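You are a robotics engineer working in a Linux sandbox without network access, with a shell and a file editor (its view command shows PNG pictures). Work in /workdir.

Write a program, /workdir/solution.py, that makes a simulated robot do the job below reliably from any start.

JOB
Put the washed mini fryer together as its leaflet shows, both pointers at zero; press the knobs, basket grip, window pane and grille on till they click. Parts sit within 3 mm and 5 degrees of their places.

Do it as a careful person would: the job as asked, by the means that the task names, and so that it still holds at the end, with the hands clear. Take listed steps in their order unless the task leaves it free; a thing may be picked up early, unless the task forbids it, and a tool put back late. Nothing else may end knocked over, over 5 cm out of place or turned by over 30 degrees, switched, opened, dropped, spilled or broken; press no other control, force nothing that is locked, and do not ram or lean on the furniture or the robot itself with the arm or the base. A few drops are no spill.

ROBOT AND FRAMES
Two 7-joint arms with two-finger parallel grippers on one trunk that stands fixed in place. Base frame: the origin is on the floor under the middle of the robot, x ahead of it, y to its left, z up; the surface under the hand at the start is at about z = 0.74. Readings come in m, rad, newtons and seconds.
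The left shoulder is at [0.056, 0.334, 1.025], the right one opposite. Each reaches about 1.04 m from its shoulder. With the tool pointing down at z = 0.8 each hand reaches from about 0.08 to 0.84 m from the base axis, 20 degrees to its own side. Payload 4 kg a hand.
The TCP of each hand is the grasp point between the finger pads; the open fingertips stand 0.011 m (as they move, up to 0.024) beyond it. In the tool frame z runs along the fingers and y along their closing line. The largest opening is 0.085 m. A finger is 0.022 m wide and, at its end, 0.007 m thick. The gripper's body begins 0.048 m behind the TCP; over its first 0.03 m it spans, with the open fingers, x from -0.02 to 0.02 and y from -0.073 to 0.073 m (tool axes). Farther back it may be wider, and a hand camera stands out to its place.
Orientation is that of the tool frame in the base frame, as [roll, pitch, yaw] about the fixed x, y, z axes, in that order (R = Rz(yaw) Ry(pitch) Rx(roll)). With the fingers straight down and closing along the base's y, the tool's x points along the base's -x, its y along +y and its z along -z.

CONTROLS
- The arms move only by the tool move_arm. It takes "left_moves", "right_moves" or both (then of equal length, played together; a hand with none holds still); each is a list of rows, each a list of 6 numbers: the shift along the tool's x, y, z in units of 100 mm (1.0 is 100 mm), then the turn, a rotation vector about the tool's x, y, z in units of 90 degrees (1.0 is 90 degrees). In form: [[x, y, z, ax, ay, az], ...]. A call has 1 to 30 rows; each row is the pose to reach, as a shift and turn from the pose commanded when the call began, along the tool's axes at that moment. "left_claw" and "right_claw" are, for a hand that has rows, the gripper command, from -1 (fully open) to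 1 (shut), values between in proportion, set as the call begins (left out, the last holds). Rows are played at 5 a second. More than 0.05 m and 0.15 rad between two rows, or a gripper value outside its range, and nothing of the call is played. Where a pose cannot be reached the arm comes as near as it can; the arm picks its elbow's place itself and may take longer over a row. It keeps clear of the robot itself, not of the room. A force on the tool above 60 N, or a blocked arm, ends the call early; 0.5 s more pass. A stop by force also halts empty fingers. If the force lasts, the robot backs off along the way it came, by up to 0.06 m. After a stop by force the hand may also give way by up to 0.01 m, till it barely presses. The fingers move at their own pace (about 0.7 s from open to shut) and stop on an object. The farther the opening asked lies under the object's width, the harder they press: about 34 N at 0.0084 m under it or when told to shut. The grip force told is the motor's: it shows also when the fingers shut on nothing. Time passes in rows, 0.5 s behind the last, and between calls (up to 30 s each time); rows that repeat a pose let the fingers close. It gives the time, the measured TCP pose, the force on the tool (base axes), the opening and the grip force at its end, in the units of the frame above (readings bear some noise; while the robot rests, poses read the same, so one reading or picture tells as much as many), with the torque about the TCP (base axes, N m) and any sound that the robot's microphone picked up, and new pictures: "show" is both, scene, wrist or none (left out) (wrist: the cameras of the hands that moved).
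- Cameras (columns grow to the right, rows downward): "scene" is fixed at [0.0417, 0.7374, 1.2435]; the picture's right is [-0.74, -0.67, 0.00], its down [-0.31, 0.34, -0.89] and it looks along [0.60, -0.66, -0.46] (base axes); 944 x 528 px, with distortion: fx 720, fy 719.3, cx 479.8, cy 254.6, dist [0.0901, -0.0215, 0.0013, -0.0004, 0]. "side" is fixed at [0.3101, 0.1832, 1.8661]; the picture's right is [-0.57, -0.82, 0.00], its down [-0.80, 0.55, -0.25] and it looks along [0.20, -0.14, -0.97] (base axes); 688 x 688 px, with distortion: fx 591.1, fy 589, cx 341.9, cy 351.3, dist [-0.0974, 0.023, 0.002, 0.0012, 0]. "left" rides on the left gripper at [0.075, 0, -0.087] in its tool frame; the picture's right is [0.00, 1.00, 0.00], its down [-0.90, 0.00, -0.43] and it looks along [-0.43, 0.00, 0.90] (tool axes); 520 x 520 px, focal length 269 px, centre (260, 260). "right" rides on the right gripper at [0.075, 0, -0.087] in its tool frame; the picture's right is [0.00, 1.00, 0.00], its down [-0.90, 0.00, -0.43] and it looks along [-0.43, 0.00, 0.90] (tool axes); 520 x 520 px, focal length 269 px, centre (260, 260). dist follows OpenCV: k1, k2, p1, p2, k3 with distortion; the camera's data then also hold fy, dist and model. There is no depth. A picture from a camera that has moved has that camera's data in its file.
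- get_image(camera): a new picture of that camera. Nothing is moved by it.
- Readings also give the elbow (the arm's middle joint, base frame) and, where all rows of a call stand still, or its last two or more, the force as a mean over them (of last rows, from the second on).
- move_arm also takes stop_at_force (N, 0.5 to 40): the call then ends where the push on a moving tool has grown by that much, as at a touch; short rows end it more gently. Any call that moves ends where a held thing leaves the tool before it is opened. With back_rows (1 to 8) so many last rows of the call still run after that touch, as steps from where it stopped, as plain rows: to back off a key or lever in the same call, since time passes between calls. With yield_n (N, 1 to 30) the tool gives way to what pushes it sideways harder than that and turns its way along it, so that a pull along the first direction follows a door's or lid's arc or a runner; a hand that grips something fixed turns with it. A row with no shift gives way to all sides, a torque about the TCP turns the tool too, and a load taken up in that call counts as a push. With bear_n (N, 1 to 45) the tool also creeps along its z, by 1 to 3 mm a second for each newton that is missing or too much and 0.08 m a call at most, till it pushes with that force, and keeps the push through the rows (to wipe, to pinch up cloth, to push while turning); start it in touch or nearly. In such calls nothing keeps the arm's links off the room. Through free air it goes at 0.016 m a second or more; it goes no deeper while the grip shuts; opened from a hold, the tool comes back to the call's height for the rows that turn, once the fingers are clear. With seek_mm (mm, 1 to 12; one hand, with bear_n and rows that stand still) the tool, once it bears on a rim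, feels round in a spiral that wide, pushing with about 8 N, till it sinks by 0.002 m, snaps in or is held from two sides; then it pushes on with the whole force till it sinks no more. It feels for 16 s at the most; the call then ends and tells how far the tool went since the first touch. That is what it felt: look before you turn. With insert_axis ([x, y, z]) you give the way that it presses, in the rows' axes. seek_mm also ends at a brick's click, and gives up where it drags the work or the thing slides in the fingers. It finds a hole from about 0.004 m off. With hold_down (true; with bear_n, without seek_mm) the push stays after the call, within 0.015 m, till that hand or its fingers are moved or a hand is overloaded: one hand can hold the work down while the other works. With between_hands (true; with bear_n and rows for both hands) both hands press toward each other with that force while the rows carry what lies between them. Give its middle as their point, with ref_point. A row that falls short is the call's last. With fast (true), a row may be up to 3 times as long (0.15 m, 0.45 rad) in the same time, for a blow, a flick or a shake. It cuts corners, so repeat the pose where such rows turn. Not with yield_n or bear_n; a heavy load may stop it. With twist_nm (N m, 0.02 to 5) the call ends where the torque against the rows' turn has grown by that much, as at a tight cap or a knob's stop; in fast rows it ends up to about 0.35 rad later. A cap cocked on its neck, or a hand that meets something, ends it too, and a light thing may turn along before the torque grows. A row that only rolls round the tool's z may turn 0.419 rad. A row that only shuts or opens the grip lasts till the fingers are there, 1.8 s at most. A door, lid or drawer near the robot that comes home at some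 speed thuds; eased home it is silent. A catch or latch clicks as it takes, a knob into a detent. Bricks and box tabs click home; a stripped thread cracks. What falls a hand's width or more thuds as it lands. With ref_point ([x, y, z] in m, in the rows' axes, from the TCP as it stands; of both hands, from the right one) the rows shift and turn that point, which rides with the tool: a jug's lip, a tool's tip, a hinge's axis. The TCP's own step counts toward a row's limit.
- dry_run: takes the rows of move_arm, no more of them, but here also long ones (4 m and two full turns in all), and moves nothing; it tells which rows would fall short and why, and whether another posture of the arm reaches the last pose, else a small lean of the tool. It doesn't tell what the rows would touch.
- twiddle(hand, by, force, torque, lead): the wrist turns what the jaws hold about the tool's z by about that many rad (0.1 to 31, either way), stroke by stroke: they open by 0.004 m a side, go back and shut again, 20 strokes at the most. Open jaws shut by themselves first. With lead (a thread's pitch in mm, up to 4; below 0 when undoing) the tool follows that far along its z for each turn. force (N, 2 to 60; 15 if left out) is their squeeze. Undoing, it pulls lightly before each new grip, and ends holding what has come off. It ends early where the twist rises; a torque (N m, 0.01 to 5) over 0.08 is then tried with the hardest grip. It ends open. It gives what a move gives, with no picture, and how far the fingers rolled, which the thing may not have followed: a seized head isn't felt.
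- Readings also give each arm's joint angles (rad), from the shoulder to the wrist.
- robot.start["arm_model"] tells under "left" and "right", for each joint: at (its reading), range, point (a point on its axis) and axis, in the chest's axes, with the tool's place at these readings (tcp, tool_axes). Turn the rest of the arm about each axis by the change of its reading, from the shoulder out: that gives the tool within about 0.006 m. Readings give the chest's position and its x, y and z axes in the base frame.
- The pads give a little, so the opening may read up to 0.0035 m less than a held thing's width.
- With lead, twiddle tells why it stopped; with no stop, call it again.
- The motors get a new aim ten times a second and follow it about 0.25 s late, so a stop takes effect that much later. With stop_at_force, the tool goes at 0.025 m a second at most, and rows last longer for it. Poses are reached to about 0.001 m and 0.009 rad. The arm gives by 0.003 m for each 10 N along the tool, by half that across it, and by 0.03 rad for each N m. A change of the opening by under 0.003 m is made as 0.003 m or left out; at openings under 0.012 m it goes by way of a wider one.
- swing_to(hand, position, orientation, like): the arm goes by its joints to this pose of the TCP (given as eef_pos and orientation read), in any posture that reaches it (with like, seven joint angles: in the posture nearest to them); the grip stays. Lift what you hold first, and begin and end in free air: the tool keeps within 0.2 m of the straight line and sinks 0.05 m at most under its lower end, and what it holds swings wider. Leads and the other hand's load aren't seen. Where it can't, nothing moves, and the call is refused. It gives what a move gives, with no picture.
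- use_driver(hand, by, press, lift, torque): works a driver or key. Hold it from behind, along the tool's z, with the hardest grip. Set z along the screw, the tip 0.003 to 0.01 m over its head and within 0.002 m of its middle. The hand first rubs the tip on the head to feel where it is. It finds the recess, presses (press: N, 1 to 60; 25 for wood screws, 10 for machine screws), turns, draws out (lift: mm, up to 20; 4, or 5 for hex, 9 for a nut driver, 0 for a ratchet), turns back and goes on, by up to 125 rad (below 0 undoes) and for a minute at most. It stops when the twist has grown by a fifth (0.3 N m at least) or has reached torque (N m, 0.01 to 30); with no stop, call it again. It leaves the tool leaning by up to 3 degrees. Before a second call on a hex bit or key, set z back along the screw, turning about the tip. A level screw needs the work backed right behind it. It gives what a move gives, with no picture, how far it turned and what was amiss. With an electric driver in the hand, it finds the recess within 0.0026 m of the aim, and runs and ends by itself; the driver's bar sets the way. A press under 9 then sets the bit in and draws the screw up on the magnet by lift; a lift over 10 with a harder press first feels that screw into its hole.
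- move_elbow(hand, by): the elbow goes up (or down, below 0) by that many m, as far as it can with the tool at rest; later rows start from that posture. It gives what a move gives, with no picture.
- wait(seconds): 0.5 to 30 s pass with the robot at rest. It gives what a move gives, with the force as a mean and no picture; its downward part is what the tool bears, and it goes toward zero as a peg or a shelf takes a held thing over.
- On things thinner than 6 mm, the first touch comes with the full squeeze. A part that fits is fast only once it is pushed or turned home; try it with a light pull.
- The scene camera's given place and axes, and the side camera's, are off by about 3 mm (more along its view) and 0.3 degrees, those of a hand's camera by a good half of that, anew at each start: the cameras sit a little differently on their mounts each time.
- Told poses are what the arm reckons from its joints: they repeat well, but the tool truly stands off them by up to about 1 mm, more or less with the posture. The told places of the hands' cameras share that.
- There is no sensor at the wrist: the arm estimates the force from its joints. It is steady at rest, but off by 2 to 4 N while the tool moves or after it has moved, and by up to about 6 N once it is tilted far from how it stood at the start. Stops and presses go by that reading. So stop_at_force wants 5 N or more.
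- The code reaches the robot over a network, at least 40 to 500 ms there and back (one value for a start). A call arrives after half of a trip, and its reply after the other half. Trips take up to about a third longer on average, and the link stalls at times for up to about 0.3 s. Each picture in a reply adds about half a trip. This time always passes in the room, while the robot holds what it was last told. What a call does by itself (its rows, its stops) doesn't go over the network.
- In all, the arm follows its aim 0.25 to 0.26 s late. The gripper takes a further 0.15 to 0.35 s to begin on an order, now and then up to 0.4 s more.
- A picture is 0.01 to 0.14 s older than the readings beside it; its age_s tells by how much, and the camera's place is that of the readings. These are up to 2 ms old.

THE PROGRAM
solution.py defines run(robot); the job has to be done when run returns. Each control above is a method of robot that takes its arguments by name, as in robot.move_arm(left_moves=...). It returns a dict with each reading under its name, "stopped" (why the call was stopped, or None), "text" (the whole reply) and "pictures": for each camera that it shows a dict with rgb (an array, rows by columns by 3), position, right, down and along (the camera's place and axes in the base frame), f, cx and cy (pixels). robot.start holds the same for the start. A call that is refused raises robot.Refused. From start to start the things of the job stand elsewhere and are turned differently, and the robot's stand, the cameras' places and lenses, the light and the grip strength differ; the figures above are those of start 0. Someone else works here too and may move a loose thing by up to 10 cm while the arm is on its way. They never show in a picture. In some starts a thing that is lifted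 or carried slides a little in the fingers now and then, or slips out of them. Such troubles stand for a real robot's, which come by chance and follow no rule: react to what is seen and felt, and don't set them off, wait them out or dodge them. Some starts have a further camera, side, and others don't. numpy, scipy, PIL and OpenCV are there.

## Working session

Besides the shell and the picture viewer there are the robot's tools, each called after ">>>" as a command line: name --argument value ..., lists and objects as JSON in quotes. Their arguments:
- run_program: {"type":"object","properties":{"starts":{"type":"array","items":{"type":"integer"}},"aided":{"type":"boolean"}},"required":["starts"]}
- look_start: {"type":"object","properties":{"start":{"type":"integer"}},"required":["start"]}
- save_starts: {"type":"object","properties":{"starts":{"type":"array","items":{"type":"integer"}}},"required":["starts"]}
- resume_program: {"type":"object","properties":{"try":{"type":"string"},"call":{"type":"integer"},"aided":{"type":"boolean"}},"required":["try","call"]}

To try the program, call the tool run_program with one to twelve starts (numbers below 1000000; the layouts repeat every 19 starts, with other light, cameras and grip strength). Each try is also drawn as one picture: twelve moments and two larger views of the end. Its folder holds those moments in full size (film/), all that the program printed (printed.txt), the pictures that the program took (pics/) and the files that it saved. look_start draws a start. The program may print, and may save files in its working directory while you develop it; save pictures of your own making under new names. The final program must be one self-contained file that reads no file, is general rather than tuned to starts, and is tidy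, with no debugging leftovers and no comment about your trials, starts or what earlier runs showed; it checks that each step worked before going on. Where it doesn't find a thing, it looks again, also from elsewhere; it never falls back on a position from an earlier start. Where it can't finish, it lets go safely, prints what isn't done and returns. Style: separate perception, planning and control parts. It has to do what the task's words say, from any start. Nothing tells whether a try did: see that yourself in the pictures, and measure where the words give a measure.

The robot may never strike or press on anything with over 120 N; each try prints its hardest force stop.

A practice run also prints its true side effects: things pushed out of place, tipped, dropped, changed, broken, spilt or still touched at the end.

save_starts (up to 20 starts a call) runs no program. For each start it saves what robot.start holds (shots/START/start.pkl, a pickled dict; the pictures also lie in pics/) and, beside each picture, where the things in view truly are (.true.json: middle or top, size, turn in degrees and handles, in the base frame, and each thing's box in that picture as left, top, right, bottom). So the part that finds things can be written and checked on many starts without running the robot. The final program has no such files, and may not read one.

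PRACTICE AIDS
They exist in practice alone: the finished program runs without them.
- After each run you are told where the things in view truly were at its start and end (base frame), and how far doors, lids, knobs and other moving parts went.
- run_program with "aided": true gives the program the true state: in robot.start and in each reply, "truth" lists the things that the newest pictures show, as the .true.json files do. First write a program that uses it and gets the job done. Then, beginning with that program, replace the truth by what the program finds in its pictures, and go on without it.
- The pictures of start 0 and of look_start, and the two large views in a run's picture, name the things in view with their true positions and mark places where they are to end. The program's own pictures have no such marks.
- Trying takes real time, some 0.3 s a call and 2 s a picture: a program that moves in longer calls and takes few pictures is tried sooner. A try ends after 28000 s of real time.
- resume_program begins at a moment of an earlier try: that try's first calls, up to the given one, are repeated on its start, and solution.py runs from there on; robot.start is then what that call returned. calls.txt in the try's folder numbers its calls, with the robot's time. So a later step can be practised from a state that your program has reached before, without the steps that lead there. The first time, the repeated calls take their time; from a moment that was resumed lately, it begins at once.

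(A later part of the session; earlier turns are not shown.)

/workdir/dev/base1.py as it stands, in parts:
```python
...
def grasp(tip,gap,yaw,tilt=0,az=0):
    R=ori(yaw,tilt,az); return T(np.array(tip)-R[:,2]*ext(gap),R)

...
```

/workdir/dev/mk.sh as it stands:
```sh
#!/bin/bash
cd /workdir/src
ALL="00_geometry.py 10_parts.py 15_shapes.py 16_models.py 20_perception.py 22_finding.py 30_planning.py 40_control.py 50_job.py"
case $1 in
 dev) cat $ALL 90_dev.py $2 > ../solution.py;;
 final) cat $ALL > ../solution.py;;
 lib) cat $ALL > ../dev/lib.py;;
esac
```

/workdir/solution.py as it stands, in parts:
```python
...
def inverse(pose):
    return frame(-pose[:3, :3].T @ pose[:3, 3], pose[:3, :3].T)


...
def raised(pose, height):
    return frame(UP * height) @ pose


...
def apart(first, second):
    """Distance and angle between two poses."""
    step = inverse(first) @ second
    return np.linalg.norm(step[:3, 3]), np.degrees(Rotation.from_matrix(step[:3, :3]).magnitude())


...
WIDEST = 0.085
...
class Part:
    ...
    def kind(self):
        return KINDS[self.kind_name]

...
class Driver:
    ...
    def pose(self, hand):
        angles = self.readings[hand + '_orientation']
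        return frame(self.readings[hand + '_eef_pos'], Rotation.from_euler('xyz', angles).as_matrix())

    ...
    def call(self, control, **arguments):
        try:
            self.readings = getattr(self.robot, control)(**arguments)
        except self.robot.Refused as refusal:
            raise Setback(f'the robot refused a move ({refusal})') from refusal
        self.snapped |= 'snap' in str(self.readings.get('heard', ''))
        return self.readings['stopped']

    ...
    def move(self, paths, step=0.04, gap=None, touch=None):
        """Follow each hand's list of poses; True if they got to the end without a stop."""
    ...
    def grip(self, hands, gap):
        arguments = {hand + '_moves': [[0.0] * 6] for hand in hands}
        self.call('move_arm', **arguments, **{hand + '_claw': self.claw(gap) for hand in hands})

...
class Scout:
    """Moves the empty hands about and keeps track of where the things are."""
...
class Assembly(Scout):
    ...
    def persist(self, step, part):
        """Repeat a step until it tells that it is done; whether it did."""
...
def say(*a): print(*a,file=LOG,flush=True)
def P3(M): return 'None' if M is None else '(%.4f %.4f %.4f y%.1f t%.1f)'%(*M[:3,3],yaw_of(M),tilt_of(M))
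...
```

```bash
cd /workdir/src; sed -n 1,300p 50_job.py
```

```text
# ======================================================================================
# The job: getting about and looking
# ======================================================================================

CRUISE = 0.97           # an empty hand crosses the table at least this high
OVERVIEW = 0.38
FRYER_TOP = 0.88
SURVEY = ((0.52, 0.25), (0.76, 0.26), (0.66, -0.05), (0.78, -0.33), (0.54, -0.32), (0.42, -0.05))


@dataclass
class Record:
    """How a part's seat and the table beside it looked before the part was handled."""
    part: Part
    seat: np.ndarray
    views: list             # (hand, picture)


class Scout:
    """Moves the empty hands about and keeps track of where the things are."""

    def __init__(self, robot):
        self.driver = Driver(robot)
        self.arms = {hand: Arm(hand, robot.start) for hand in HANDS}
        self.mounts = {}
        self.parts = fryer_parts()
        self.things = self.parts + [Part('leaflet', 'leaflet')]
        self.record = None

    def go_along(self, hand, route, **options):
        """Follow a route; beside the wall, the elbow is brought back up as the hand's spin swings it out."""
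        arm = self.arms[hand]
        legs = [[]]
        for tool in route:
            if legs[-1] and arm.elbow(tool)[1] < SIDE_WALL + 0.25 and apart(legs[-1][0], tool)[1] > 22:
                legs.append([])
            legs[-1].append(tool)
        for leg in legs:
            if not self.driver.move({hand: leg}, **options):
                return False
            if self.driver.elbow(hand)[1] < min(SIDE_WALL + 0.15, arm.elbow(leg[-1])[1] - 0.025):
                self.driver.call('move_elbow', hand=hand, by=0.05)
        return True

    def travel(self, hand, goal, gap=WIDEST, alone=True):
        """Take an empty hand to a pose; the end of the way into a tight place is gone by feel."""
        if alone:
            self.park(HANDS[hand == 'left'])
        arm, start, room = self.arms[hand], self.driver.aims[hand], Room(self.things)
        far = np.linalg.norm((goal - start)[:2, 3]) > 0.15
        points = hand_points(max(gap, self.driver.gap(hand)))
        route = plan_route(room, [(arm, np.eye(4))], start, goal, points, lowest=CRUISE if far else 0.0)
        tight = room.clearance(carry(goal, points), table=False) < 0.015
        if not (self.go_along(hand, route[:-1] if tight else route, gap=gap)
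                and (not tight or self.driver.move({hand: [goal]}, step=0.01, touch=15))):
            raise Setback(f'the {hand} arm was stopped on its way')

    def park(self, hand):
        arm = self.arms[hand]
        if apart(self.driver.aims[hand], arm.home)[0] > 0.02:
            self.travel(hand, arm.home, alone=False)
        if np.linalg.norm(self.driver.elbow(hand) - arm.elbow(arm.home)) > 0.09:
            self.driver.swing(hand, arm.home, arm.joints(arm.home))

    def rise(self, hands, height):
        paths = {}
        for hand in hands:
            top = raised(self.driver.aims[hand], height)
            paths[hand] = [frame(self.arms[hand].drawn_in(top)) @ top]
        self.driver.move(paths)

    def prepare(self):
        """Bring the arms into their working posture and find out how the cameras sit on the hands."""
        for hand, arm in self.arms.items():
            self.driver.swing(hand, arm.home, arm.joints(arm.home))
        for hand, arm in self.arms.items():
            for spin in (0, 40, -40):
                if hand not in self.mounts:
                    self.driver.move({hand: [arm.home @ level(0, 0, 0, spin)]}, gap=WIDEST)
                    mount = calibrate_mount(self.driver.photograph(hand))
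                    self.mounts.update({} if mount is None else {hand: mount})

    def look(self, hand):
        picture = Picture(self.driver.photograph(hand), self.mounts.get(hand, TOLD_MOUNT), self.driver.gap(hand))
        self.driver.aims[hand] = picture.tool
        return picture

    def look_at(self, target, distance, earlier=()):
        """A list with one picture of the target from a new side, or with none if there is no such view."""
        view = plan_view(Room(self.things), self.arms, np.array(target), distance, [picture.tool for picture in earlier])
        if view is None:
            return []
        self.travel(*view)
        return [self.look(view[0])]

    def look_twice(self, target, distance):
        first = self.look_at(target, distance)
        return first + self.look_at(target, distance * 1.05, first)

    def survey(self):
        """Look over the whole table for the things, and again from other sides for those not found."""
        earlier = {spot: [] for spot in SURVEY}
        for _ in range(2):
            missing = [thing for kind in SHAPES for thing in self.things if thing.kind_name == kind and thing.pose is None]
            if missing:
                earlier = {spot: self.look_at((*spot, TABLE), OVERVIEW, earlier[spot]) for spot in SURVEY}
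                for thing in missing:
                    sightings = search(thing, sum(earlier.values(), []), self.things, BENCH, [thing.kind.resting()], on_table(thing))
                    thing.pose = sightings[0].pose if sightings else None

    def inspect(self, part):
        """Measure a part from close by; whether it was where it was thought to be."""
        target, distance = close_up(part)
        pictures, found = [], None
        for zoom in (1.0, 1.2):
            pictures += self.look_at(target, zoom * distance, pictures)
            found = pictures and measure(part, pictures, self.things)
            if found:
                part.pose, changed = found
                if not changed:
                    break
        if found and part.on_fryer:
            self.check_host(part, pictures[-1])
        return bool(found)

    def keep_record(self, part):
        self.record = Record(part, part.seat, [])
        for aside in (0.12, 0, -0.12):
            target = np.append(part.seat[:2, 3] + (0.02, aside), FRYER_TOP)
            if view := plan_view(Room(self.things), self.arms, target, 0.26):
                self.travel(*view)
                picture = self.look(view[0])
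                if part.pose is not None:
                    picture.mask(part.pose, part.kind.corners.reshape(-1, 8, 3))
                self.record.views.append((view[0], picture))

    def find_fallen(self, part):
        """Look for a lost part where the pictures now differ from the record."""
        if self.record is None or self.record.part is not part or len(self.record.views) < 2:
            return None
        pictures = []
        for hand, earlier in self.record.views:
            self.travel(hand, earlier.tool)
            pictures.append(self.look(hand))
            pictures[-1].mask_unchanged(earlier, part.seat @ inverse(self.record.seat))
        for place in islice(changed_places(part, pictures, self.things), 3):
            part.pose = part.seat
            if part.distances(place[None])[0] < 0.02 and self.inspect(part) and part.is_seated():
                return part.pose
            for sighting in how_it_fell(part, pictures, self.things, place):
                part.pose = sighting.pose
                if merit(part, sighting) > -0.06 if part.on_fryer else self.inspect(part):
                    return part.pose
        return None

    def guesses_nearby(self, part):
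        if part.last is not None:
            pictures = self.look_twice((*part.last[:2], TABLE + 0.03), OVERVIEW)
            yield from guess_poses(part, pictures, self.things, around(part.last, 0.25))

    def guesses_anywhere(self, part):
        pictures = [picture for spot in SURVEY for picture in self.look_twice((*spot, TABLE), OVERVIEW)]
        yield from search(part, pictures, self.things, BENCH, rests_of(part.kind, 90), on_table(part), 0.2)

    def find(self, part):
        """Look farther and farther afield for a lost part and check the likely places from close by."""
        checked, sightings = [], []

        def is_new(guess):
            return all(np.linalg.norm(carry(guess.pose, part.kind.middle) - place) > 0.025 for place in checked)

        for guesses in (self.guesses_nearby, self.guesses_anywhere):
            for guess in islice(filter(is_new, guesses(part)), 5):
                part.pose = guess.pose
                checked.append(part.middle)
                pictures = self.look_twice(*close_up(part))
                sightings += how_it_lies(part, pictures, self.things, around(part.middle, 0.025), on_table(part))
                if sightings and merit(part, sightings[-1]) > 0.06:
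                    return sightings[-1].pose
        return max(sightings, key=lambda sighting: merit(part, sighting)).pose if sightings else None

    def locate(self, part):
        if part.pose is None or not self.inspect(part):
            part.lose()
            for search_for in (self.find_fallen, self.find)[::1 if part.may_lie_on_fryer else -1]:
                if part.pose is None:
                    part.pose = search_for(part)
        if part.pose is None:
            raise NotFound(f'the {part.name} is not to be seen')
        part.settle()

    def check_host(self, part, picture):
        """Measure what the part is fitted to once more, in the picture that shows the part."""
        host = part.host
        if share_in_view(host, picture, self.things) > GLIMPSE:
            sighting = follow(host, [picture], self.things, host.pose, (1.5, 1.5, 0.3, 0.1, 0.1, 0.7))
            if sighting.support > 0.55:
                host.pose = sighting.pose
            elif sighting.support < 0.4:
                raise Setback(f'the {host.name} is not where it was')

    def locate_fryer(self):
        """Measure the fryer by the uppermost of its big parts; the others go along with that."""
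        fitted = [part for part in self.parts if part.fitted]
        anchor = [part for part in fitted if part.kind_name in ('housing', 'pan', 'cover')][-1]
        before, loose = anchor.pose, [thing for thing in self.things if not thing.fitted]
        if not self.inspect_alone(anchor):
            pictures = self.look_at(before[:3, 3], OVERVIEW)
            found = search(anchor, pictures, loose, around(before[:3, 3], TILE), [anchor.kind.resting()], [before[2, 3] - TABLE])
            if not found:
                raise Setback('the fryer is not to be seen')
            anchor.pose = anchor.turned_like(found[0].pose, before)
        for part in fitted:
            if part is not anchor:
                part.pose = anchor.pose @ inverse(before) @ part.pose

    def inspect_alone(self, part):
        pictures = self.look_at(carry(part.pose, UP * part.kind.height), 0.28)
        sighting = pictures and confirm(part, pictures, self.things, follow(part, pictures, self.things, part.pose), 0.08)
        if sighting:
            part.pose = sighting.pose
        return bool(sighting)


# ======================================================================================
# The job: handling
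# ======================================================================================

TRIES = 16
CLICK_FORCE = 30.0
TOLERANCES = np.array([0.003, 5.0])
# Where the pan is tried in turn if it catches on the housing's rim:
NUDGES = ((0, 0), (0, -2.5), (0, 2.5), (2.5, 0), (-2.5, 0), (2, -2), (-2, 2), (2, 2), (-2, -2))


class Assembly(Scout):
    hold = None

    def lower(self, goals):
        """Go down slowly; how far above the goal a touch has ended it."""
        for _ in range(3):
            before = min(self.driver.pose(hand)[2, 3] for hand in goals)
            if self.driver.move({hand: [goal] for hand, goal in goals.items()}, step=0.004, touch=7):
                return 0.0
            if self.hold:
                self.check_grip()
            short = max(self.driver.pose(hand)[2, 3] - goal[2, 3] for hand, goal in goals.items())
            if short < 0.005 or before - min(self.driver.pose(hand)[2, 3] for hand in goals) < 0.001:
                break
        return short

    def shift(self, tools):
        if not self.driver.move({hand: [tool] for hand, tool in tools.items()}):
            raise Setback('a hand was stopped')

    def aim(self, hold, hover):
        """Measure the part once more from above it; one on the fryer goes by what it lies on."""
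        part = hold.part
        if part.on_fryer:
            before = part.host.pose
            self.check_host(part, self.look(hold.hands[0]))
            part.pose = part.host.pose @ inverse(before) @ part.pose
            return
        for _ in range(3):
            views = [[self.look(hand)] for hand in hold.hands]
            sightings = [confirm(part, view, self.things, follow(part, view, self.things, part.pose), 0.1 + 0.1 * part.upset)
                         for view in views]
            if not all(sightings):
                raise Setback(f'the {part.name} has moved')
            distance, angle = apart(part.pose, sightings[0].pose)
            part.pose = between(sightings[0].pose, sightings[-1].pose, 0.5)
            if distance < 0.003 and angle < 3:
                break
            self.shift(hold.above(hover))

    def take(self, hold):
        part = hold.part
        part.shunned += (part.pose @ hold.tools[0],)
        tips = carry(part.pose @ hold.tools[0], finger_points(hold.grasp.opening))[:, 2].min()
        hover = part.corners[:, 2].max() - tips + 0.03
        for hand, tool in hold.above(hover).items():
            elbow_room = frame((0, 0.05 * self.arms[hand].side * (len(hold.hands) - 1), 0))
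            self.travel(hand, elbow_room @ tool, hold.grasp.opening, alone=len(hold.hands) == 1)
        if len(hold.hands) == 2:
            self.shift(hold.above(hover))
        self.aim(hold, hover)
        self.shift(hold.above(hover - 0.02))
        if self.lower(hold.above(0)) > (0.002 if hold.grasp.seats else 0.003):
            raise Setback(f'the fingers met something above the {part.name}')
        self.driver.grip(hold.hands, 0)
        self.hold, hold.origin = hold, part.pose
        self.check_grip()
        part.shunned = part.shunned[:-1]

    def check_grip(self):
        hold = self.hold
        hold.part.pose = self.driver.pose(hold.hands[0]) @ inverse(hold.tools[0])
        if any(abs(self.driver.gap(hand) - hold.grasp.width) > 0.004 for hand in hold.hands):
            raise Setback(f'the {hold.part.name} is not in the fingers')
```

```bash
cd /workdir/src; sed -n 301,600p 50_job.py; cat ../dev/h_top.py; cat ../dev/h_drop.py
```

```text
    def check_hold(self):
        """Look whether the part has slid in the fingers; the picture is returned."""
        hold = self.hold
        self.check_grip()
        picture = self.look(hold.hands[0])
        hold.part.pose = picture.tool @ inverse(hold.tools[0])
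        if len(hold.hands) == 1:
            sighting = gauge(hold.part, picture)
            distance, angle = apart(sighting.pose, hold.part.pose)
            if sighting.support < 0.3:
                raise Setback(f'the {hold.part.name} sits askew in the fingers')
            if sighting.support > 0.55 and (distance > 0.0015 or angle > 2):
                hold.part.pose, hold.tools = sighting.pose, (inverse(sighting.pose) @ picture.tool,)
        return picture

    def convey(self, pose, via=(), sag=0.0):
        """Carry the held part to this pose."""
        hold = self.hold
        hold.lifted = True
        self.rise(hold.hands, 0.025)
        self.check_grip()
        into_tool = inverse(hold.tools[0])
        carriers = [(self.arms[hand], into_tool @ tool) for hand, tool in zip(hold.hands, hold.tools)]
        points = np.vstack([carry(into_tool, np.vstack([hold.part.kind.corners, hold.part.kind.underside - UP * sag]))]
                           + [carry(offset, hand_points(hold.grasp.width)) for _, offset in carriers])
        room = Room([thing for thing in self.things if thing is not hold.part])
        route = plan_route(room, carriers, self.driver.aims[hold.hands[0]], pose @ hold.tools[0], points,
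                           [station @ hold.tools[0] for station in via])
        if len(hold.hands) == 1:
            arrived = self.go_along(hold.hands[0], route, step=0.03)
        else:
            arrived = self.driver.move({hand: [tool @ offset for tool in route]
                                        for hand, (_, offset) in zip(hold.hands, carriers)}, step=0.03)
        self.check_grip()
        if not arrived:
            raise Setback(f'the {hold.part.name} was stopped on its way')

    def release(self):
        hold, self.hold = self.hold, None
        spare = max(0.006, 0.4 * (hold.grasp.opening - hold.grasp.width))
        self.driver.grip(hold.hands, hold.grasp.width + spare)
        if hold.part.upset:
            self.driver.move({hand: [self.driver.aims[hand] @ frame((0, 0, -0.06))] for hand in hold.hands})
        self.rise(hold.hands, 0.055)

    def set_down(self, pose):
        hold = self.hold
        part = hold.part
        if part.kind.sag and len(hold.hands) == 1:
            pose = self.lay_down(roomiest(self.things, part, pose))
        else:
            self.convey(raised(pose, 0.03))
            self.lower(hold.at(raised(pose, -0.002)))
        self.check_grip()
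        self.release()
        part.pose = pose
        if part.upset and not part.steady:
            part.lose()

    def lay_down(self, pose):
        """Set down a part that hangs from one hand: onto its far edge, then drawing the near one down and back."""
        hold = self.hold
        sag = hold.part.kind.sag * MM
        back = unit(((pose @ hold.tools[0])[:3, 3] - carry(pose, hold.part.kind.middle)) * (1, 1, 0))
        pose = frame(-0.02 * back) @ pose
        self.convey(raised(pose, 0.03 + sag), sag=sag)
        height = self.lower(hold.at(pose))
        pose = frame(0.9 * height * back) @ pose
        self.driver.move({hand: [tool] for hand, tool in hold.at(raised(pose, 0.003)).items()}, step=0.008)
        return pose

    def is_down(self, seat):
        self.check_grip()
        return self.hold.part.pose[2, 3] - seat[2, 3] <= self.hold.part.kind.slack * MM

    def insert(self):
        hold = self.hold
        part, hand = hold.part, hold.hands[0]
        entry = part.kind.entry * MM
        aside = level(*np.array(part.kind.peek) * MM, entry + 0.012)
        self.convey(hold.goal @ aside, plan_approach(part, hold.goal @ aside))
        self.driver.snapped = False
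        for nudge in NUDGES if len(hold.hands) == 2 else NUDGES[:1] * 3:
            picture = self.check_hold()
            picture.mask(part.pose, part.kind.corners.reshape(-1, 8, 3))
            self.check_host(part, picture)
            seat = frame(np.append(nudge, 0) * MM) @ part.nearest_seat()
            self.driver.move({hand: [hold.at(raised(seat, entry + height))[hand] for height in (0.012, 0.004)] for hand in hold.hands})
            self.lower(hold.at(raised(seat, -0.003)))
            if len(hold.hands) == 1 and not self.is_down(seat):
                self.check_hold()
                for seek in (None, 3):
                    if not self.is_down(seat):
                        self.driver.bear(hand, 8, seek=seek)
            if self.is_down(seat):
                break
            self.shift(hold.at(raised(seat, entry + 0.016)))
            self.shift(hold.at(seat @ aside))
        else:
            raise Setback(f'the {part.name} does not go in')
        if part.kind.press:
            self.push_home(part, hand)
        self.release()
        part.pose = seat

    def push_home(self, part, hand):
        if not self.driver.snapped:
            for force in (0.75 * CLICK_FORCE, CLICK_FORCE):
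                if not self.driver.snapped:
                    self.driver.bear(hand, force)
            self.driver.bear(hand, 5)
        part.clicked = self.driver.snapped

    def press(self, part):
        """Press a part that lies on its seat with the fingertips."""
        plan = plan_press(self.things, self.arms, part)
        if plan is None:
            raise Setback(f'the {part.name} cannot be pressed')
        hand, gap, tool = plan
        self.travel(hand, raised(tool, 0.02), gap)
        self.driver.snapped = False
        self.lower({hand: raised(tool, -0.003)})
        self.push_home(part, hand)
        self.rise([hand], 0.04)

    def rake(self, part):
        plan = plan_rake(self.things, self.arms, part)
        if plan is None:
            raise Setback(f'the {part.name} is out of reach')
        hand, gap, start, end = plan
        self.travel(hand, raised(start, 0.03), gap)
        if self.lower({hand: start}) < 0.003:
            self.driver.move({hand: [end, between(end, start, 0.1)]}, step=0.012)
            part.pose = frame(0.85 * (end - start)[:3, 3]) @ part.pose
        self.rise([hand], 0.04)

    def drag(self, part):
        plan = plan_drag(self.things, self.arms, part)
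        if plan is None:
            raise NotFound(f'there is no way to the {part.name}')
        hand, tool, pull = plan
        self.travel(hand, raised(tool, np.ptp(part.corners[:, 2]) + 0.02), 0)
        self.lower({hand: tool})
        self.driver.bear(hand, 6, pull=pull)
        self.rise([hand], 0.04)
        part.pose, part.shunned = frame(pull) @ part.pose, ()

    def bring(self, part):
        """Take the part to its seat or, if no grasp allows that, to a better place."""
        plan = self.things, self.arms, part
        part.clicked = False
        awry = part.upset or part.kind.sunken and part.on_fryer
        if len(part.shunned) > 2 and part.kind.height < 0.02 and plan_drag(*plan):
            self.drag(part)
        elif not awry and (hold := plan_hold(*plan, part.pose, part.seats(), seating=True)):
            self.take(hold)
            self.insert()
        elif hold := (part.kind.flat and part.on_fryer and plan_turn(*plan)) or plan_regrasp(*plan) or plan_righting(*plan):
            self.take(hold)
            self.set_down(hold.goal)
        elif part.upset or part.on_fryer or not plan_rake(*plan):
            self.drag(part)
        else:
            self.rake(part)

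    def put_back(self):
        """Lay what is still in the fingers back where it was taken from."""
        hold = self.hold
        kept = {hand: tool for hand, tool in zip(hold.hands, hold.tools) if self.driver.gap(hand) > 0.002}
        if not hold.lifted:
            self.release()
        elif not kept:
            self.hold = None
        else:
            lost = [hand for hand in hold.hands if hand not in kept]
            hold.hands, hold.tools = zip(*kept.items())
            hold.grasp = replace(hold.grasp, width=self.driver.gap(hold.hands[0]))
            for hand in lost:
                self.rise([hand], 0.03)
                self.park(hand)
            self.set_down(hold.origin)

    def recover(self, part):
        """Put down what is still held, lift the hands clear and make sure of the fryer."""
        for _ in range(4):
            try:
                if self.hold:
                    self.put_back()
                if not part.fitted:
                    part.lose()
                for hand in HANDS:
                    if self.driver.pose(hand)[2, 3] < CRUISE:
                        self.rise([hand], 0.04)
                if self.parts[0].pose is not None:
                    self.locate_fryer()
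                return
            except Setback as setback:
                print(setback)

    def get_ready(self, housing):
        self.prepare()
        self.survey()
        self.locate(housing)
        for part in self.parts:
            if part.pose is None:
                part.pose = self.find(part)
        return True

    def fit(self, part):
        """Take the next step with a part; whether it is now fitted."""
        if self.record is None or self.record.part is not part:
            self.keep_record(part)
        self.locate(part)
        if not part.is_seated():
            self.bring(part)
        elif part.kind.press and not part.clicked:
            self.press(part)
        else:
            part.pose, part.fitted = part.turned_like(part.pose, part.seat), True
        return part.fitted

    def trim(self, part):
        """Turn a knob back to zero, or slide the basket back by its grip, if it is off; whether it ends in its place."""
        for allowed in (0.5, 0.7, 0.9):
            if not self.inspect(part):
                raise NotFound(f'the {part.name} is not to be seen')
            goal = plan_trim(part)
            if np.all(np.less(apart(part.pose, goal), allowed * TOLERANCES)):
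                return True
            hold = plan_hold(self.things, self.arms, part, part.pose, [part.pose], seating=True)
            if hold is None:
                raise NotFound(f'there is no way to the {part.name}')
            correction = inverse(part.pose) @ goal
            self.take(hold)
            self.shift(hold.at(part.pose @ correction))
            self.check_grip()
            self.release()
        raise NotFound(f'the {part.name} does not stay in its place')

    def check_fryer(self, _):
        self.locate_fryer()
        return True

    def park_hands(self, _):
        for hand in HANDS:
            self.park(hand)
        return True

    def persist(self, step, part):
        """Repeat a step until it tells that it is done; whether it did."""
        tries = 0
        while tries < TRIES:
            try:
                if step(part):
                    return True
                tries += 1
            except Setback as setback:
                print(f'{setback}; trying again')
                tries += setback.weight
                self.recover(part)
        return False

    def run(self):
        housing, *loose = self.parts
        handles = [part for part in loose if part.kind_name in ('knob', 'grip')]
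        steps = [('finding the parts', self.get_ready, housing), *((f'fitting the {part.name}', self.fit, part) for part in loose),
                 ('checking the fryer', self.check_fryer, housing), *((f'checking the {part.name}', self.trim, part) for part in handles)]
        while steps and self.persist(*steps[0][1:]):
            steps.pop(0)
        self.persist(self.park_hands, housing)
        print('Not done: ' + ', '.join(step[0] for step in steps) if steps else 'The fryer is put together.')


def run(robot):
    Assembly(robot).run()
import os
SEED=int(os.getcwd().split('start')[-1]); RNG=np.random.default_rng(SEED+1000)
W={'heating unit':.25,'temperature knob':.35,'timer knob':.3,'basket':.25,'basket grip':.4,'cover':.25,'window pane':.8}
DROP={k:1 for k,w in W.items() if RNG.random()<w}; DROP.update({'grease filter pad':2,'charcoal filter pad':2,'grille':1}); say('NOTE drops',DROP)
_convey=Assembly.convey
def convey(s,pose,via=(),sag=0.0):
    h=s.hold; name=h.part.name
    if sys._getframe(1).f_code.co_name=='insert' and DROP.get(name,0)>0:
        DROP[name]-=1; n=h.hands[0]; side=np.sign(h.part.pose[1,3]-pose[1,3]); flat=h.part.kind.flat
        off=np.array([RNG.normal(0,.004),side*(RNG.normal(0,.003) if RNG.random()<(.5 if flat else .2) else RNG.uniform(0,.09 if flat else .13)),0.004])
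        _convey(s,frame(off)@pose,via)
        t=s.driver.aims[n]; v=RNG.normal(0,4 if flat else 1,3); s.driver.move({n:[swung(t,t[:3,3],v)]})
        say('NOTE DROP',name,np.round(off*1e3),np.round(v))
        s.driver.grip([n],min(h.grasp.width+0.012,WIDEST)); s.driver.call('wait',seconds=0.5); s.driver.move({n:[raised(s.driver.aims[n],0.05 if not flat else .02)]}); s.driver.grip([n],0)
        s.check_grip()
    if sys._getframe(1).f_code.co_name=='insert' and name=='timer knob' and SEED%2:
        TW.append(1)
    return _convey(s,pose,via,sag)
TW=[]
_release=Assembly.release
def release(s):
    if TW and s.hold.part.name=='timer knob' and s.hold.part.clicked:
        TW.clear(); n=s.hold.hands[0]; p=s.hold.part.pose; a=RNG.choice([-4,4,8]); say('NOTE TWIST',a); s.shift(s.hold.at(p@level(0,0,0,a)))
    _release(s)
Assembly.convey=convey; Assembly.release=release
import os
SEED=int(os.getcwd().split('start')[-1]); RNG=np.random.default_rng(SEED+1000)
W={'oil pan':.35,'heating unit':.25,'temperature knob':.5,'timer knob':.4,'basket':.35,'basket grip':.55,'cover':.3,'window pane':.55,'grease filter pad':.4,'charcoal filter pad':.3,'grille':.55}
DROP={k for k,w in W.items() if RNG.random()<w}; say('NOTE drops',sorted(DROP))
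_move=Driver.move
def move(s,paths,step=0.04,gap=None,touch=None):
    f=sys._getframe(1); A=ASM[0]
    if f.f_code.co_name=='convey' and f.f_back.f_code.co_name=='insert' and A.hold.part.name in DROP:
        h=A.hold; DROP.discard(h.part.name); lead=paths[h.hands[0]]
        L=np.cumsum([0]+[apart(a,b)[0] for a,b in zip(lead,lead[1:])]); fr=RNG.uniform(.25,.85); k=int(np.clip(np.searchsorted(L,fr*L[-1]),1,len(lead)-3))
        first={n:p[:k] for n,p in paths.items()}; rest={n:p[k:k+2] for n,p in paths.items()}; ang=0
        if len(h.hands)==1 and h.part.kind.height<0.03 and RNG.random()<.7:
            n=h.hands[0]; room=Room([t for t in A.things if t is not h.part]); pts=np.vstack([hand_points(h.grasp.opening),carry(inverse(h.tools[0]),h.part.kind.corners)])
            for _ in range(60):
                ang=RNG.uniform(35,60); v=turn(UP*RNG.uniform(0,360))[0]*ang; up=RNG.uniform(0,.04); P=[raised(swung(p,p[:3,3],v),up) for p in (first[n][-1],*rest[n])]
                if all(A.arms[n].reaches(p) and room.clearance(carry(p,pts))>0.012 for p in P): first[n]=first[n]+[raised(first[n][-1],up),P[0]]; rest[n]=P[1:]; break
                ang=0
        _move(s,first,step); n=h.hands[RNG.integers(len(h.hands))]; say('NOTE DROP',h.part.name,'frac %.2f tilt %.0f'%(fr,ang),P3(s.pose(n)@inverse(h.tools[h.hands.index(n)])))
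        if len(h.hands)==1: _move(s,rest,0.02,gap=min(h.grasp.width+0.03,WIDEST)); s.move({n:[raised(s.aims[n],0.04 if h.part.kind.height>.03 else 0.01)]})
        else: s.grip([n],0.04); s.move({n:[raised(s.aims[n],0.01)]})
        s.grip([n],0); return False
    return _move(s,paths,step,gap,touch)
Driver.move=move
def dragtest(A):
    A.get_ready(A.parts[0]); N={p.name:p for p in A.parts}
    for name in ('grille','window pane','charcoal filter pad','basket grip','timer knob'):
        p=N[name]; CTX.append(name); say('=====',name)
        try:
            A.locate(p); before=p.pose; pl=plan_drag(A.things,A.arms,p); say('NOTE plan',pl and (pl[0],spin_and_lean(pl[1]),pl[2])); A.drag(p); A.locate(p); say('NOTE dragged',P3(before),P3(p.pose))
        except Setback as e: A.recover(p)
if SEED==57: HOOKS.append(dragtest)
```

```bash
cd /workdir; diff -r src_v6 src; cat > dev/h_late.py <<'EOF'
import os
SEED=int(os.getcwd().split('start')[-1]); RNG=np.random.default_rng(SEED+2000)
W={'heating unit':.5,'temperature knob':.6,'timer knob':.5,'basket':.4,'basket grip':.6,'cover':.4}
DROP={k for k,w in W.items() if RNG.random()<w}; say('NOTE drops',sorted(DROP))
_go=Scout.go_along
def go_along(s,hand,route,**o):
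    f=sys._getframe(1)
    if f.f_code.co_name=='convey' and f.f_back.f_code.co_name=='insert' and s.hold.part.name in DROP:
        h=s.hold; DROP.discard(h.part.name)
        L=np.cumsum([0]+[apart(a,b)[0] for a,b in zip(route,route[1:])]); fr=RNG.uniform(.2,1.0); k=int(np.clip(np.searchsorted(L,fr*L[-1]),1,len(route)-1))
        _go(s,hand,route[:k],**o); say('NOTE DROP',h.part.name,'frac %.2f'%fr,P3(s.driver.pose(hand)@inverse(h.tools[0])))
        s.driver.grip([hand],min(h.grasp.width+0.014,WIDEST)); s.driver.call('wait',seconds=0.5)
        s.driver.move({hand:[raised(s.driver.aims[hand],0.04 if h.part.kind.height>.03 else 0.01)]}); s.driver.grip([hand],0); return False
    return _go(s,hand,route,**o)
Scout.go_along=go_along
def upto(A):
    A.persist(A.get_ready,A.parts[0])
    for p in A.parts[1:8]:
        if not A.persist(A.fit,p): print('Not done',p.name); break
    else: print('up to cover done')
    A.persist(A.park_hands,A.parts[0])
HOOKS.append(upto)
EOF
bash dev/mk.sh dev ../dev/h_late.py; python -c "import ast;ast.parse(open('solution.py').read())"
```

```text
diff -r src_v6/00_geometry.py src/00_geometry.py
128c128
<     palm = list(product((-0.02, 0.02), (-0.02, 0.02), (-0.05,)))
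---
>     palm = list(product((-0.02, 0, 0.02), (-0.02, 0, 0.02), (-0.05,)))
diff -r src_v6/10_parts.py src/10_parts.py
102c102,103
<         jaws=(*(((81, y, 108), X, 52) for y in (0, -40, 40)), *(((79, y, 14), X, 35.5) for y in (0, -25, 25))),
---
>         jaws=(*(((81, y, 108), X, 52) for y in (0, -40, 40)), *(((79, y, 14), X, 35.5) for y in (0, -25, 25)),
>               ((66, 0, 60), Y, 79.5)),
diff -r src_v6/22_finding.py src/22_finding.py
213c213
< def changed_places(part, pictures):
---
> def changed_places(part, pictures, things):
217,218c217,219
<     votes = []
<     for picture in pictures:
---
>     low = np.flatnonzero(points[:, 2] < TABLE + 0.01)
>     votes, hidden = np.zeros((len(pictures), len(points))), np.zeros((len(pictures), len(low)), bool)
>     for view, picture in enumerate(pictures):
220c221,225
<         votes.append(ndimage.map_coordinates(shares, picture.pixels(points).T[::-1], order=1))
---
>         votes[view] = ndimage.map_coordinates(shares, picture.pixels(points).T[::-1], order=1)
>         for thing in filter(lambda thing: thing.fitted, things):
>             into = inverse(thing.pose)
>             hidden[view] |= SHAPES[thing.kind_name].hides(carry(into, points[low]), carry(into, picture.eye))
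>     votes[:, low] = np.where(hidden, 0.7 * np.max(votes[:, low] * ~hidden, axis=0), votes[:, low])
diff -r src_v6/30_planning.py src/30_planning.py
134a135
>     among_things = target[2] < TABLE + 0.035 and distance < 0.3
136c137
<     for hand, spin, slope in product(HANDS, (180, 225, 135, 270, 90), (0, 8, 16, 24, 32, 40, 50)):
---
>     for hand, spin, slope, way in product(HANDS, (180, 225, 135, 270, 90), (0, 8, 16, 24, 32, 40, 50), (0, 50, -50)):
138c139
<         axes = tool_axes(spin, out / np.linalg.norm(out) * slope)
---
>         axes = tool_axes(spin, turn(UP * way)[:2, :2] @ unit(out) * slope)
140c141,142
<         options.append((slope + abs(spin - 180) / 10 + 20 * np.linalg.norm(out), hand, tool))
---
>         blocked = among_things and room.clearance(target - np.linspace(0.04, distance, 12)[:, None] * (axes @ sight)) < 0.014
>         options.append((slope + abs(spin - 180) / 10 + abs(way) / 2 + 20 * np.linalg.norm(out) + 70 * blocked, hand, tool))
396d397
<     along = part.pose[:3, 1 if part.kind.period == 180 else 0] * (1, 1, 0)
398c399,400
<         tip = part.middle + along * (along @ unit(pull)) * min(0.3 * np.ptp(part.corners @ along), np.linalg.norm(pull))
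---
>         along = unit(pull) if part.kind_name == 'knob' else part.pose[:3, int(part.kind.flat)] * (1, 1, 0)
>         tip = part.middle + along * (along @ unit(pull)) * min(0.27 * np.ptp(part.corners @ along), np.linalg.norm(pull))
diff -r src_v6/50_job.py src/50_job.py
147c147
<         for place in islice(changed_places(part, pictures), 3):
---
>         for place in islice(changed_places(part, pictures, self.things), 3):
```

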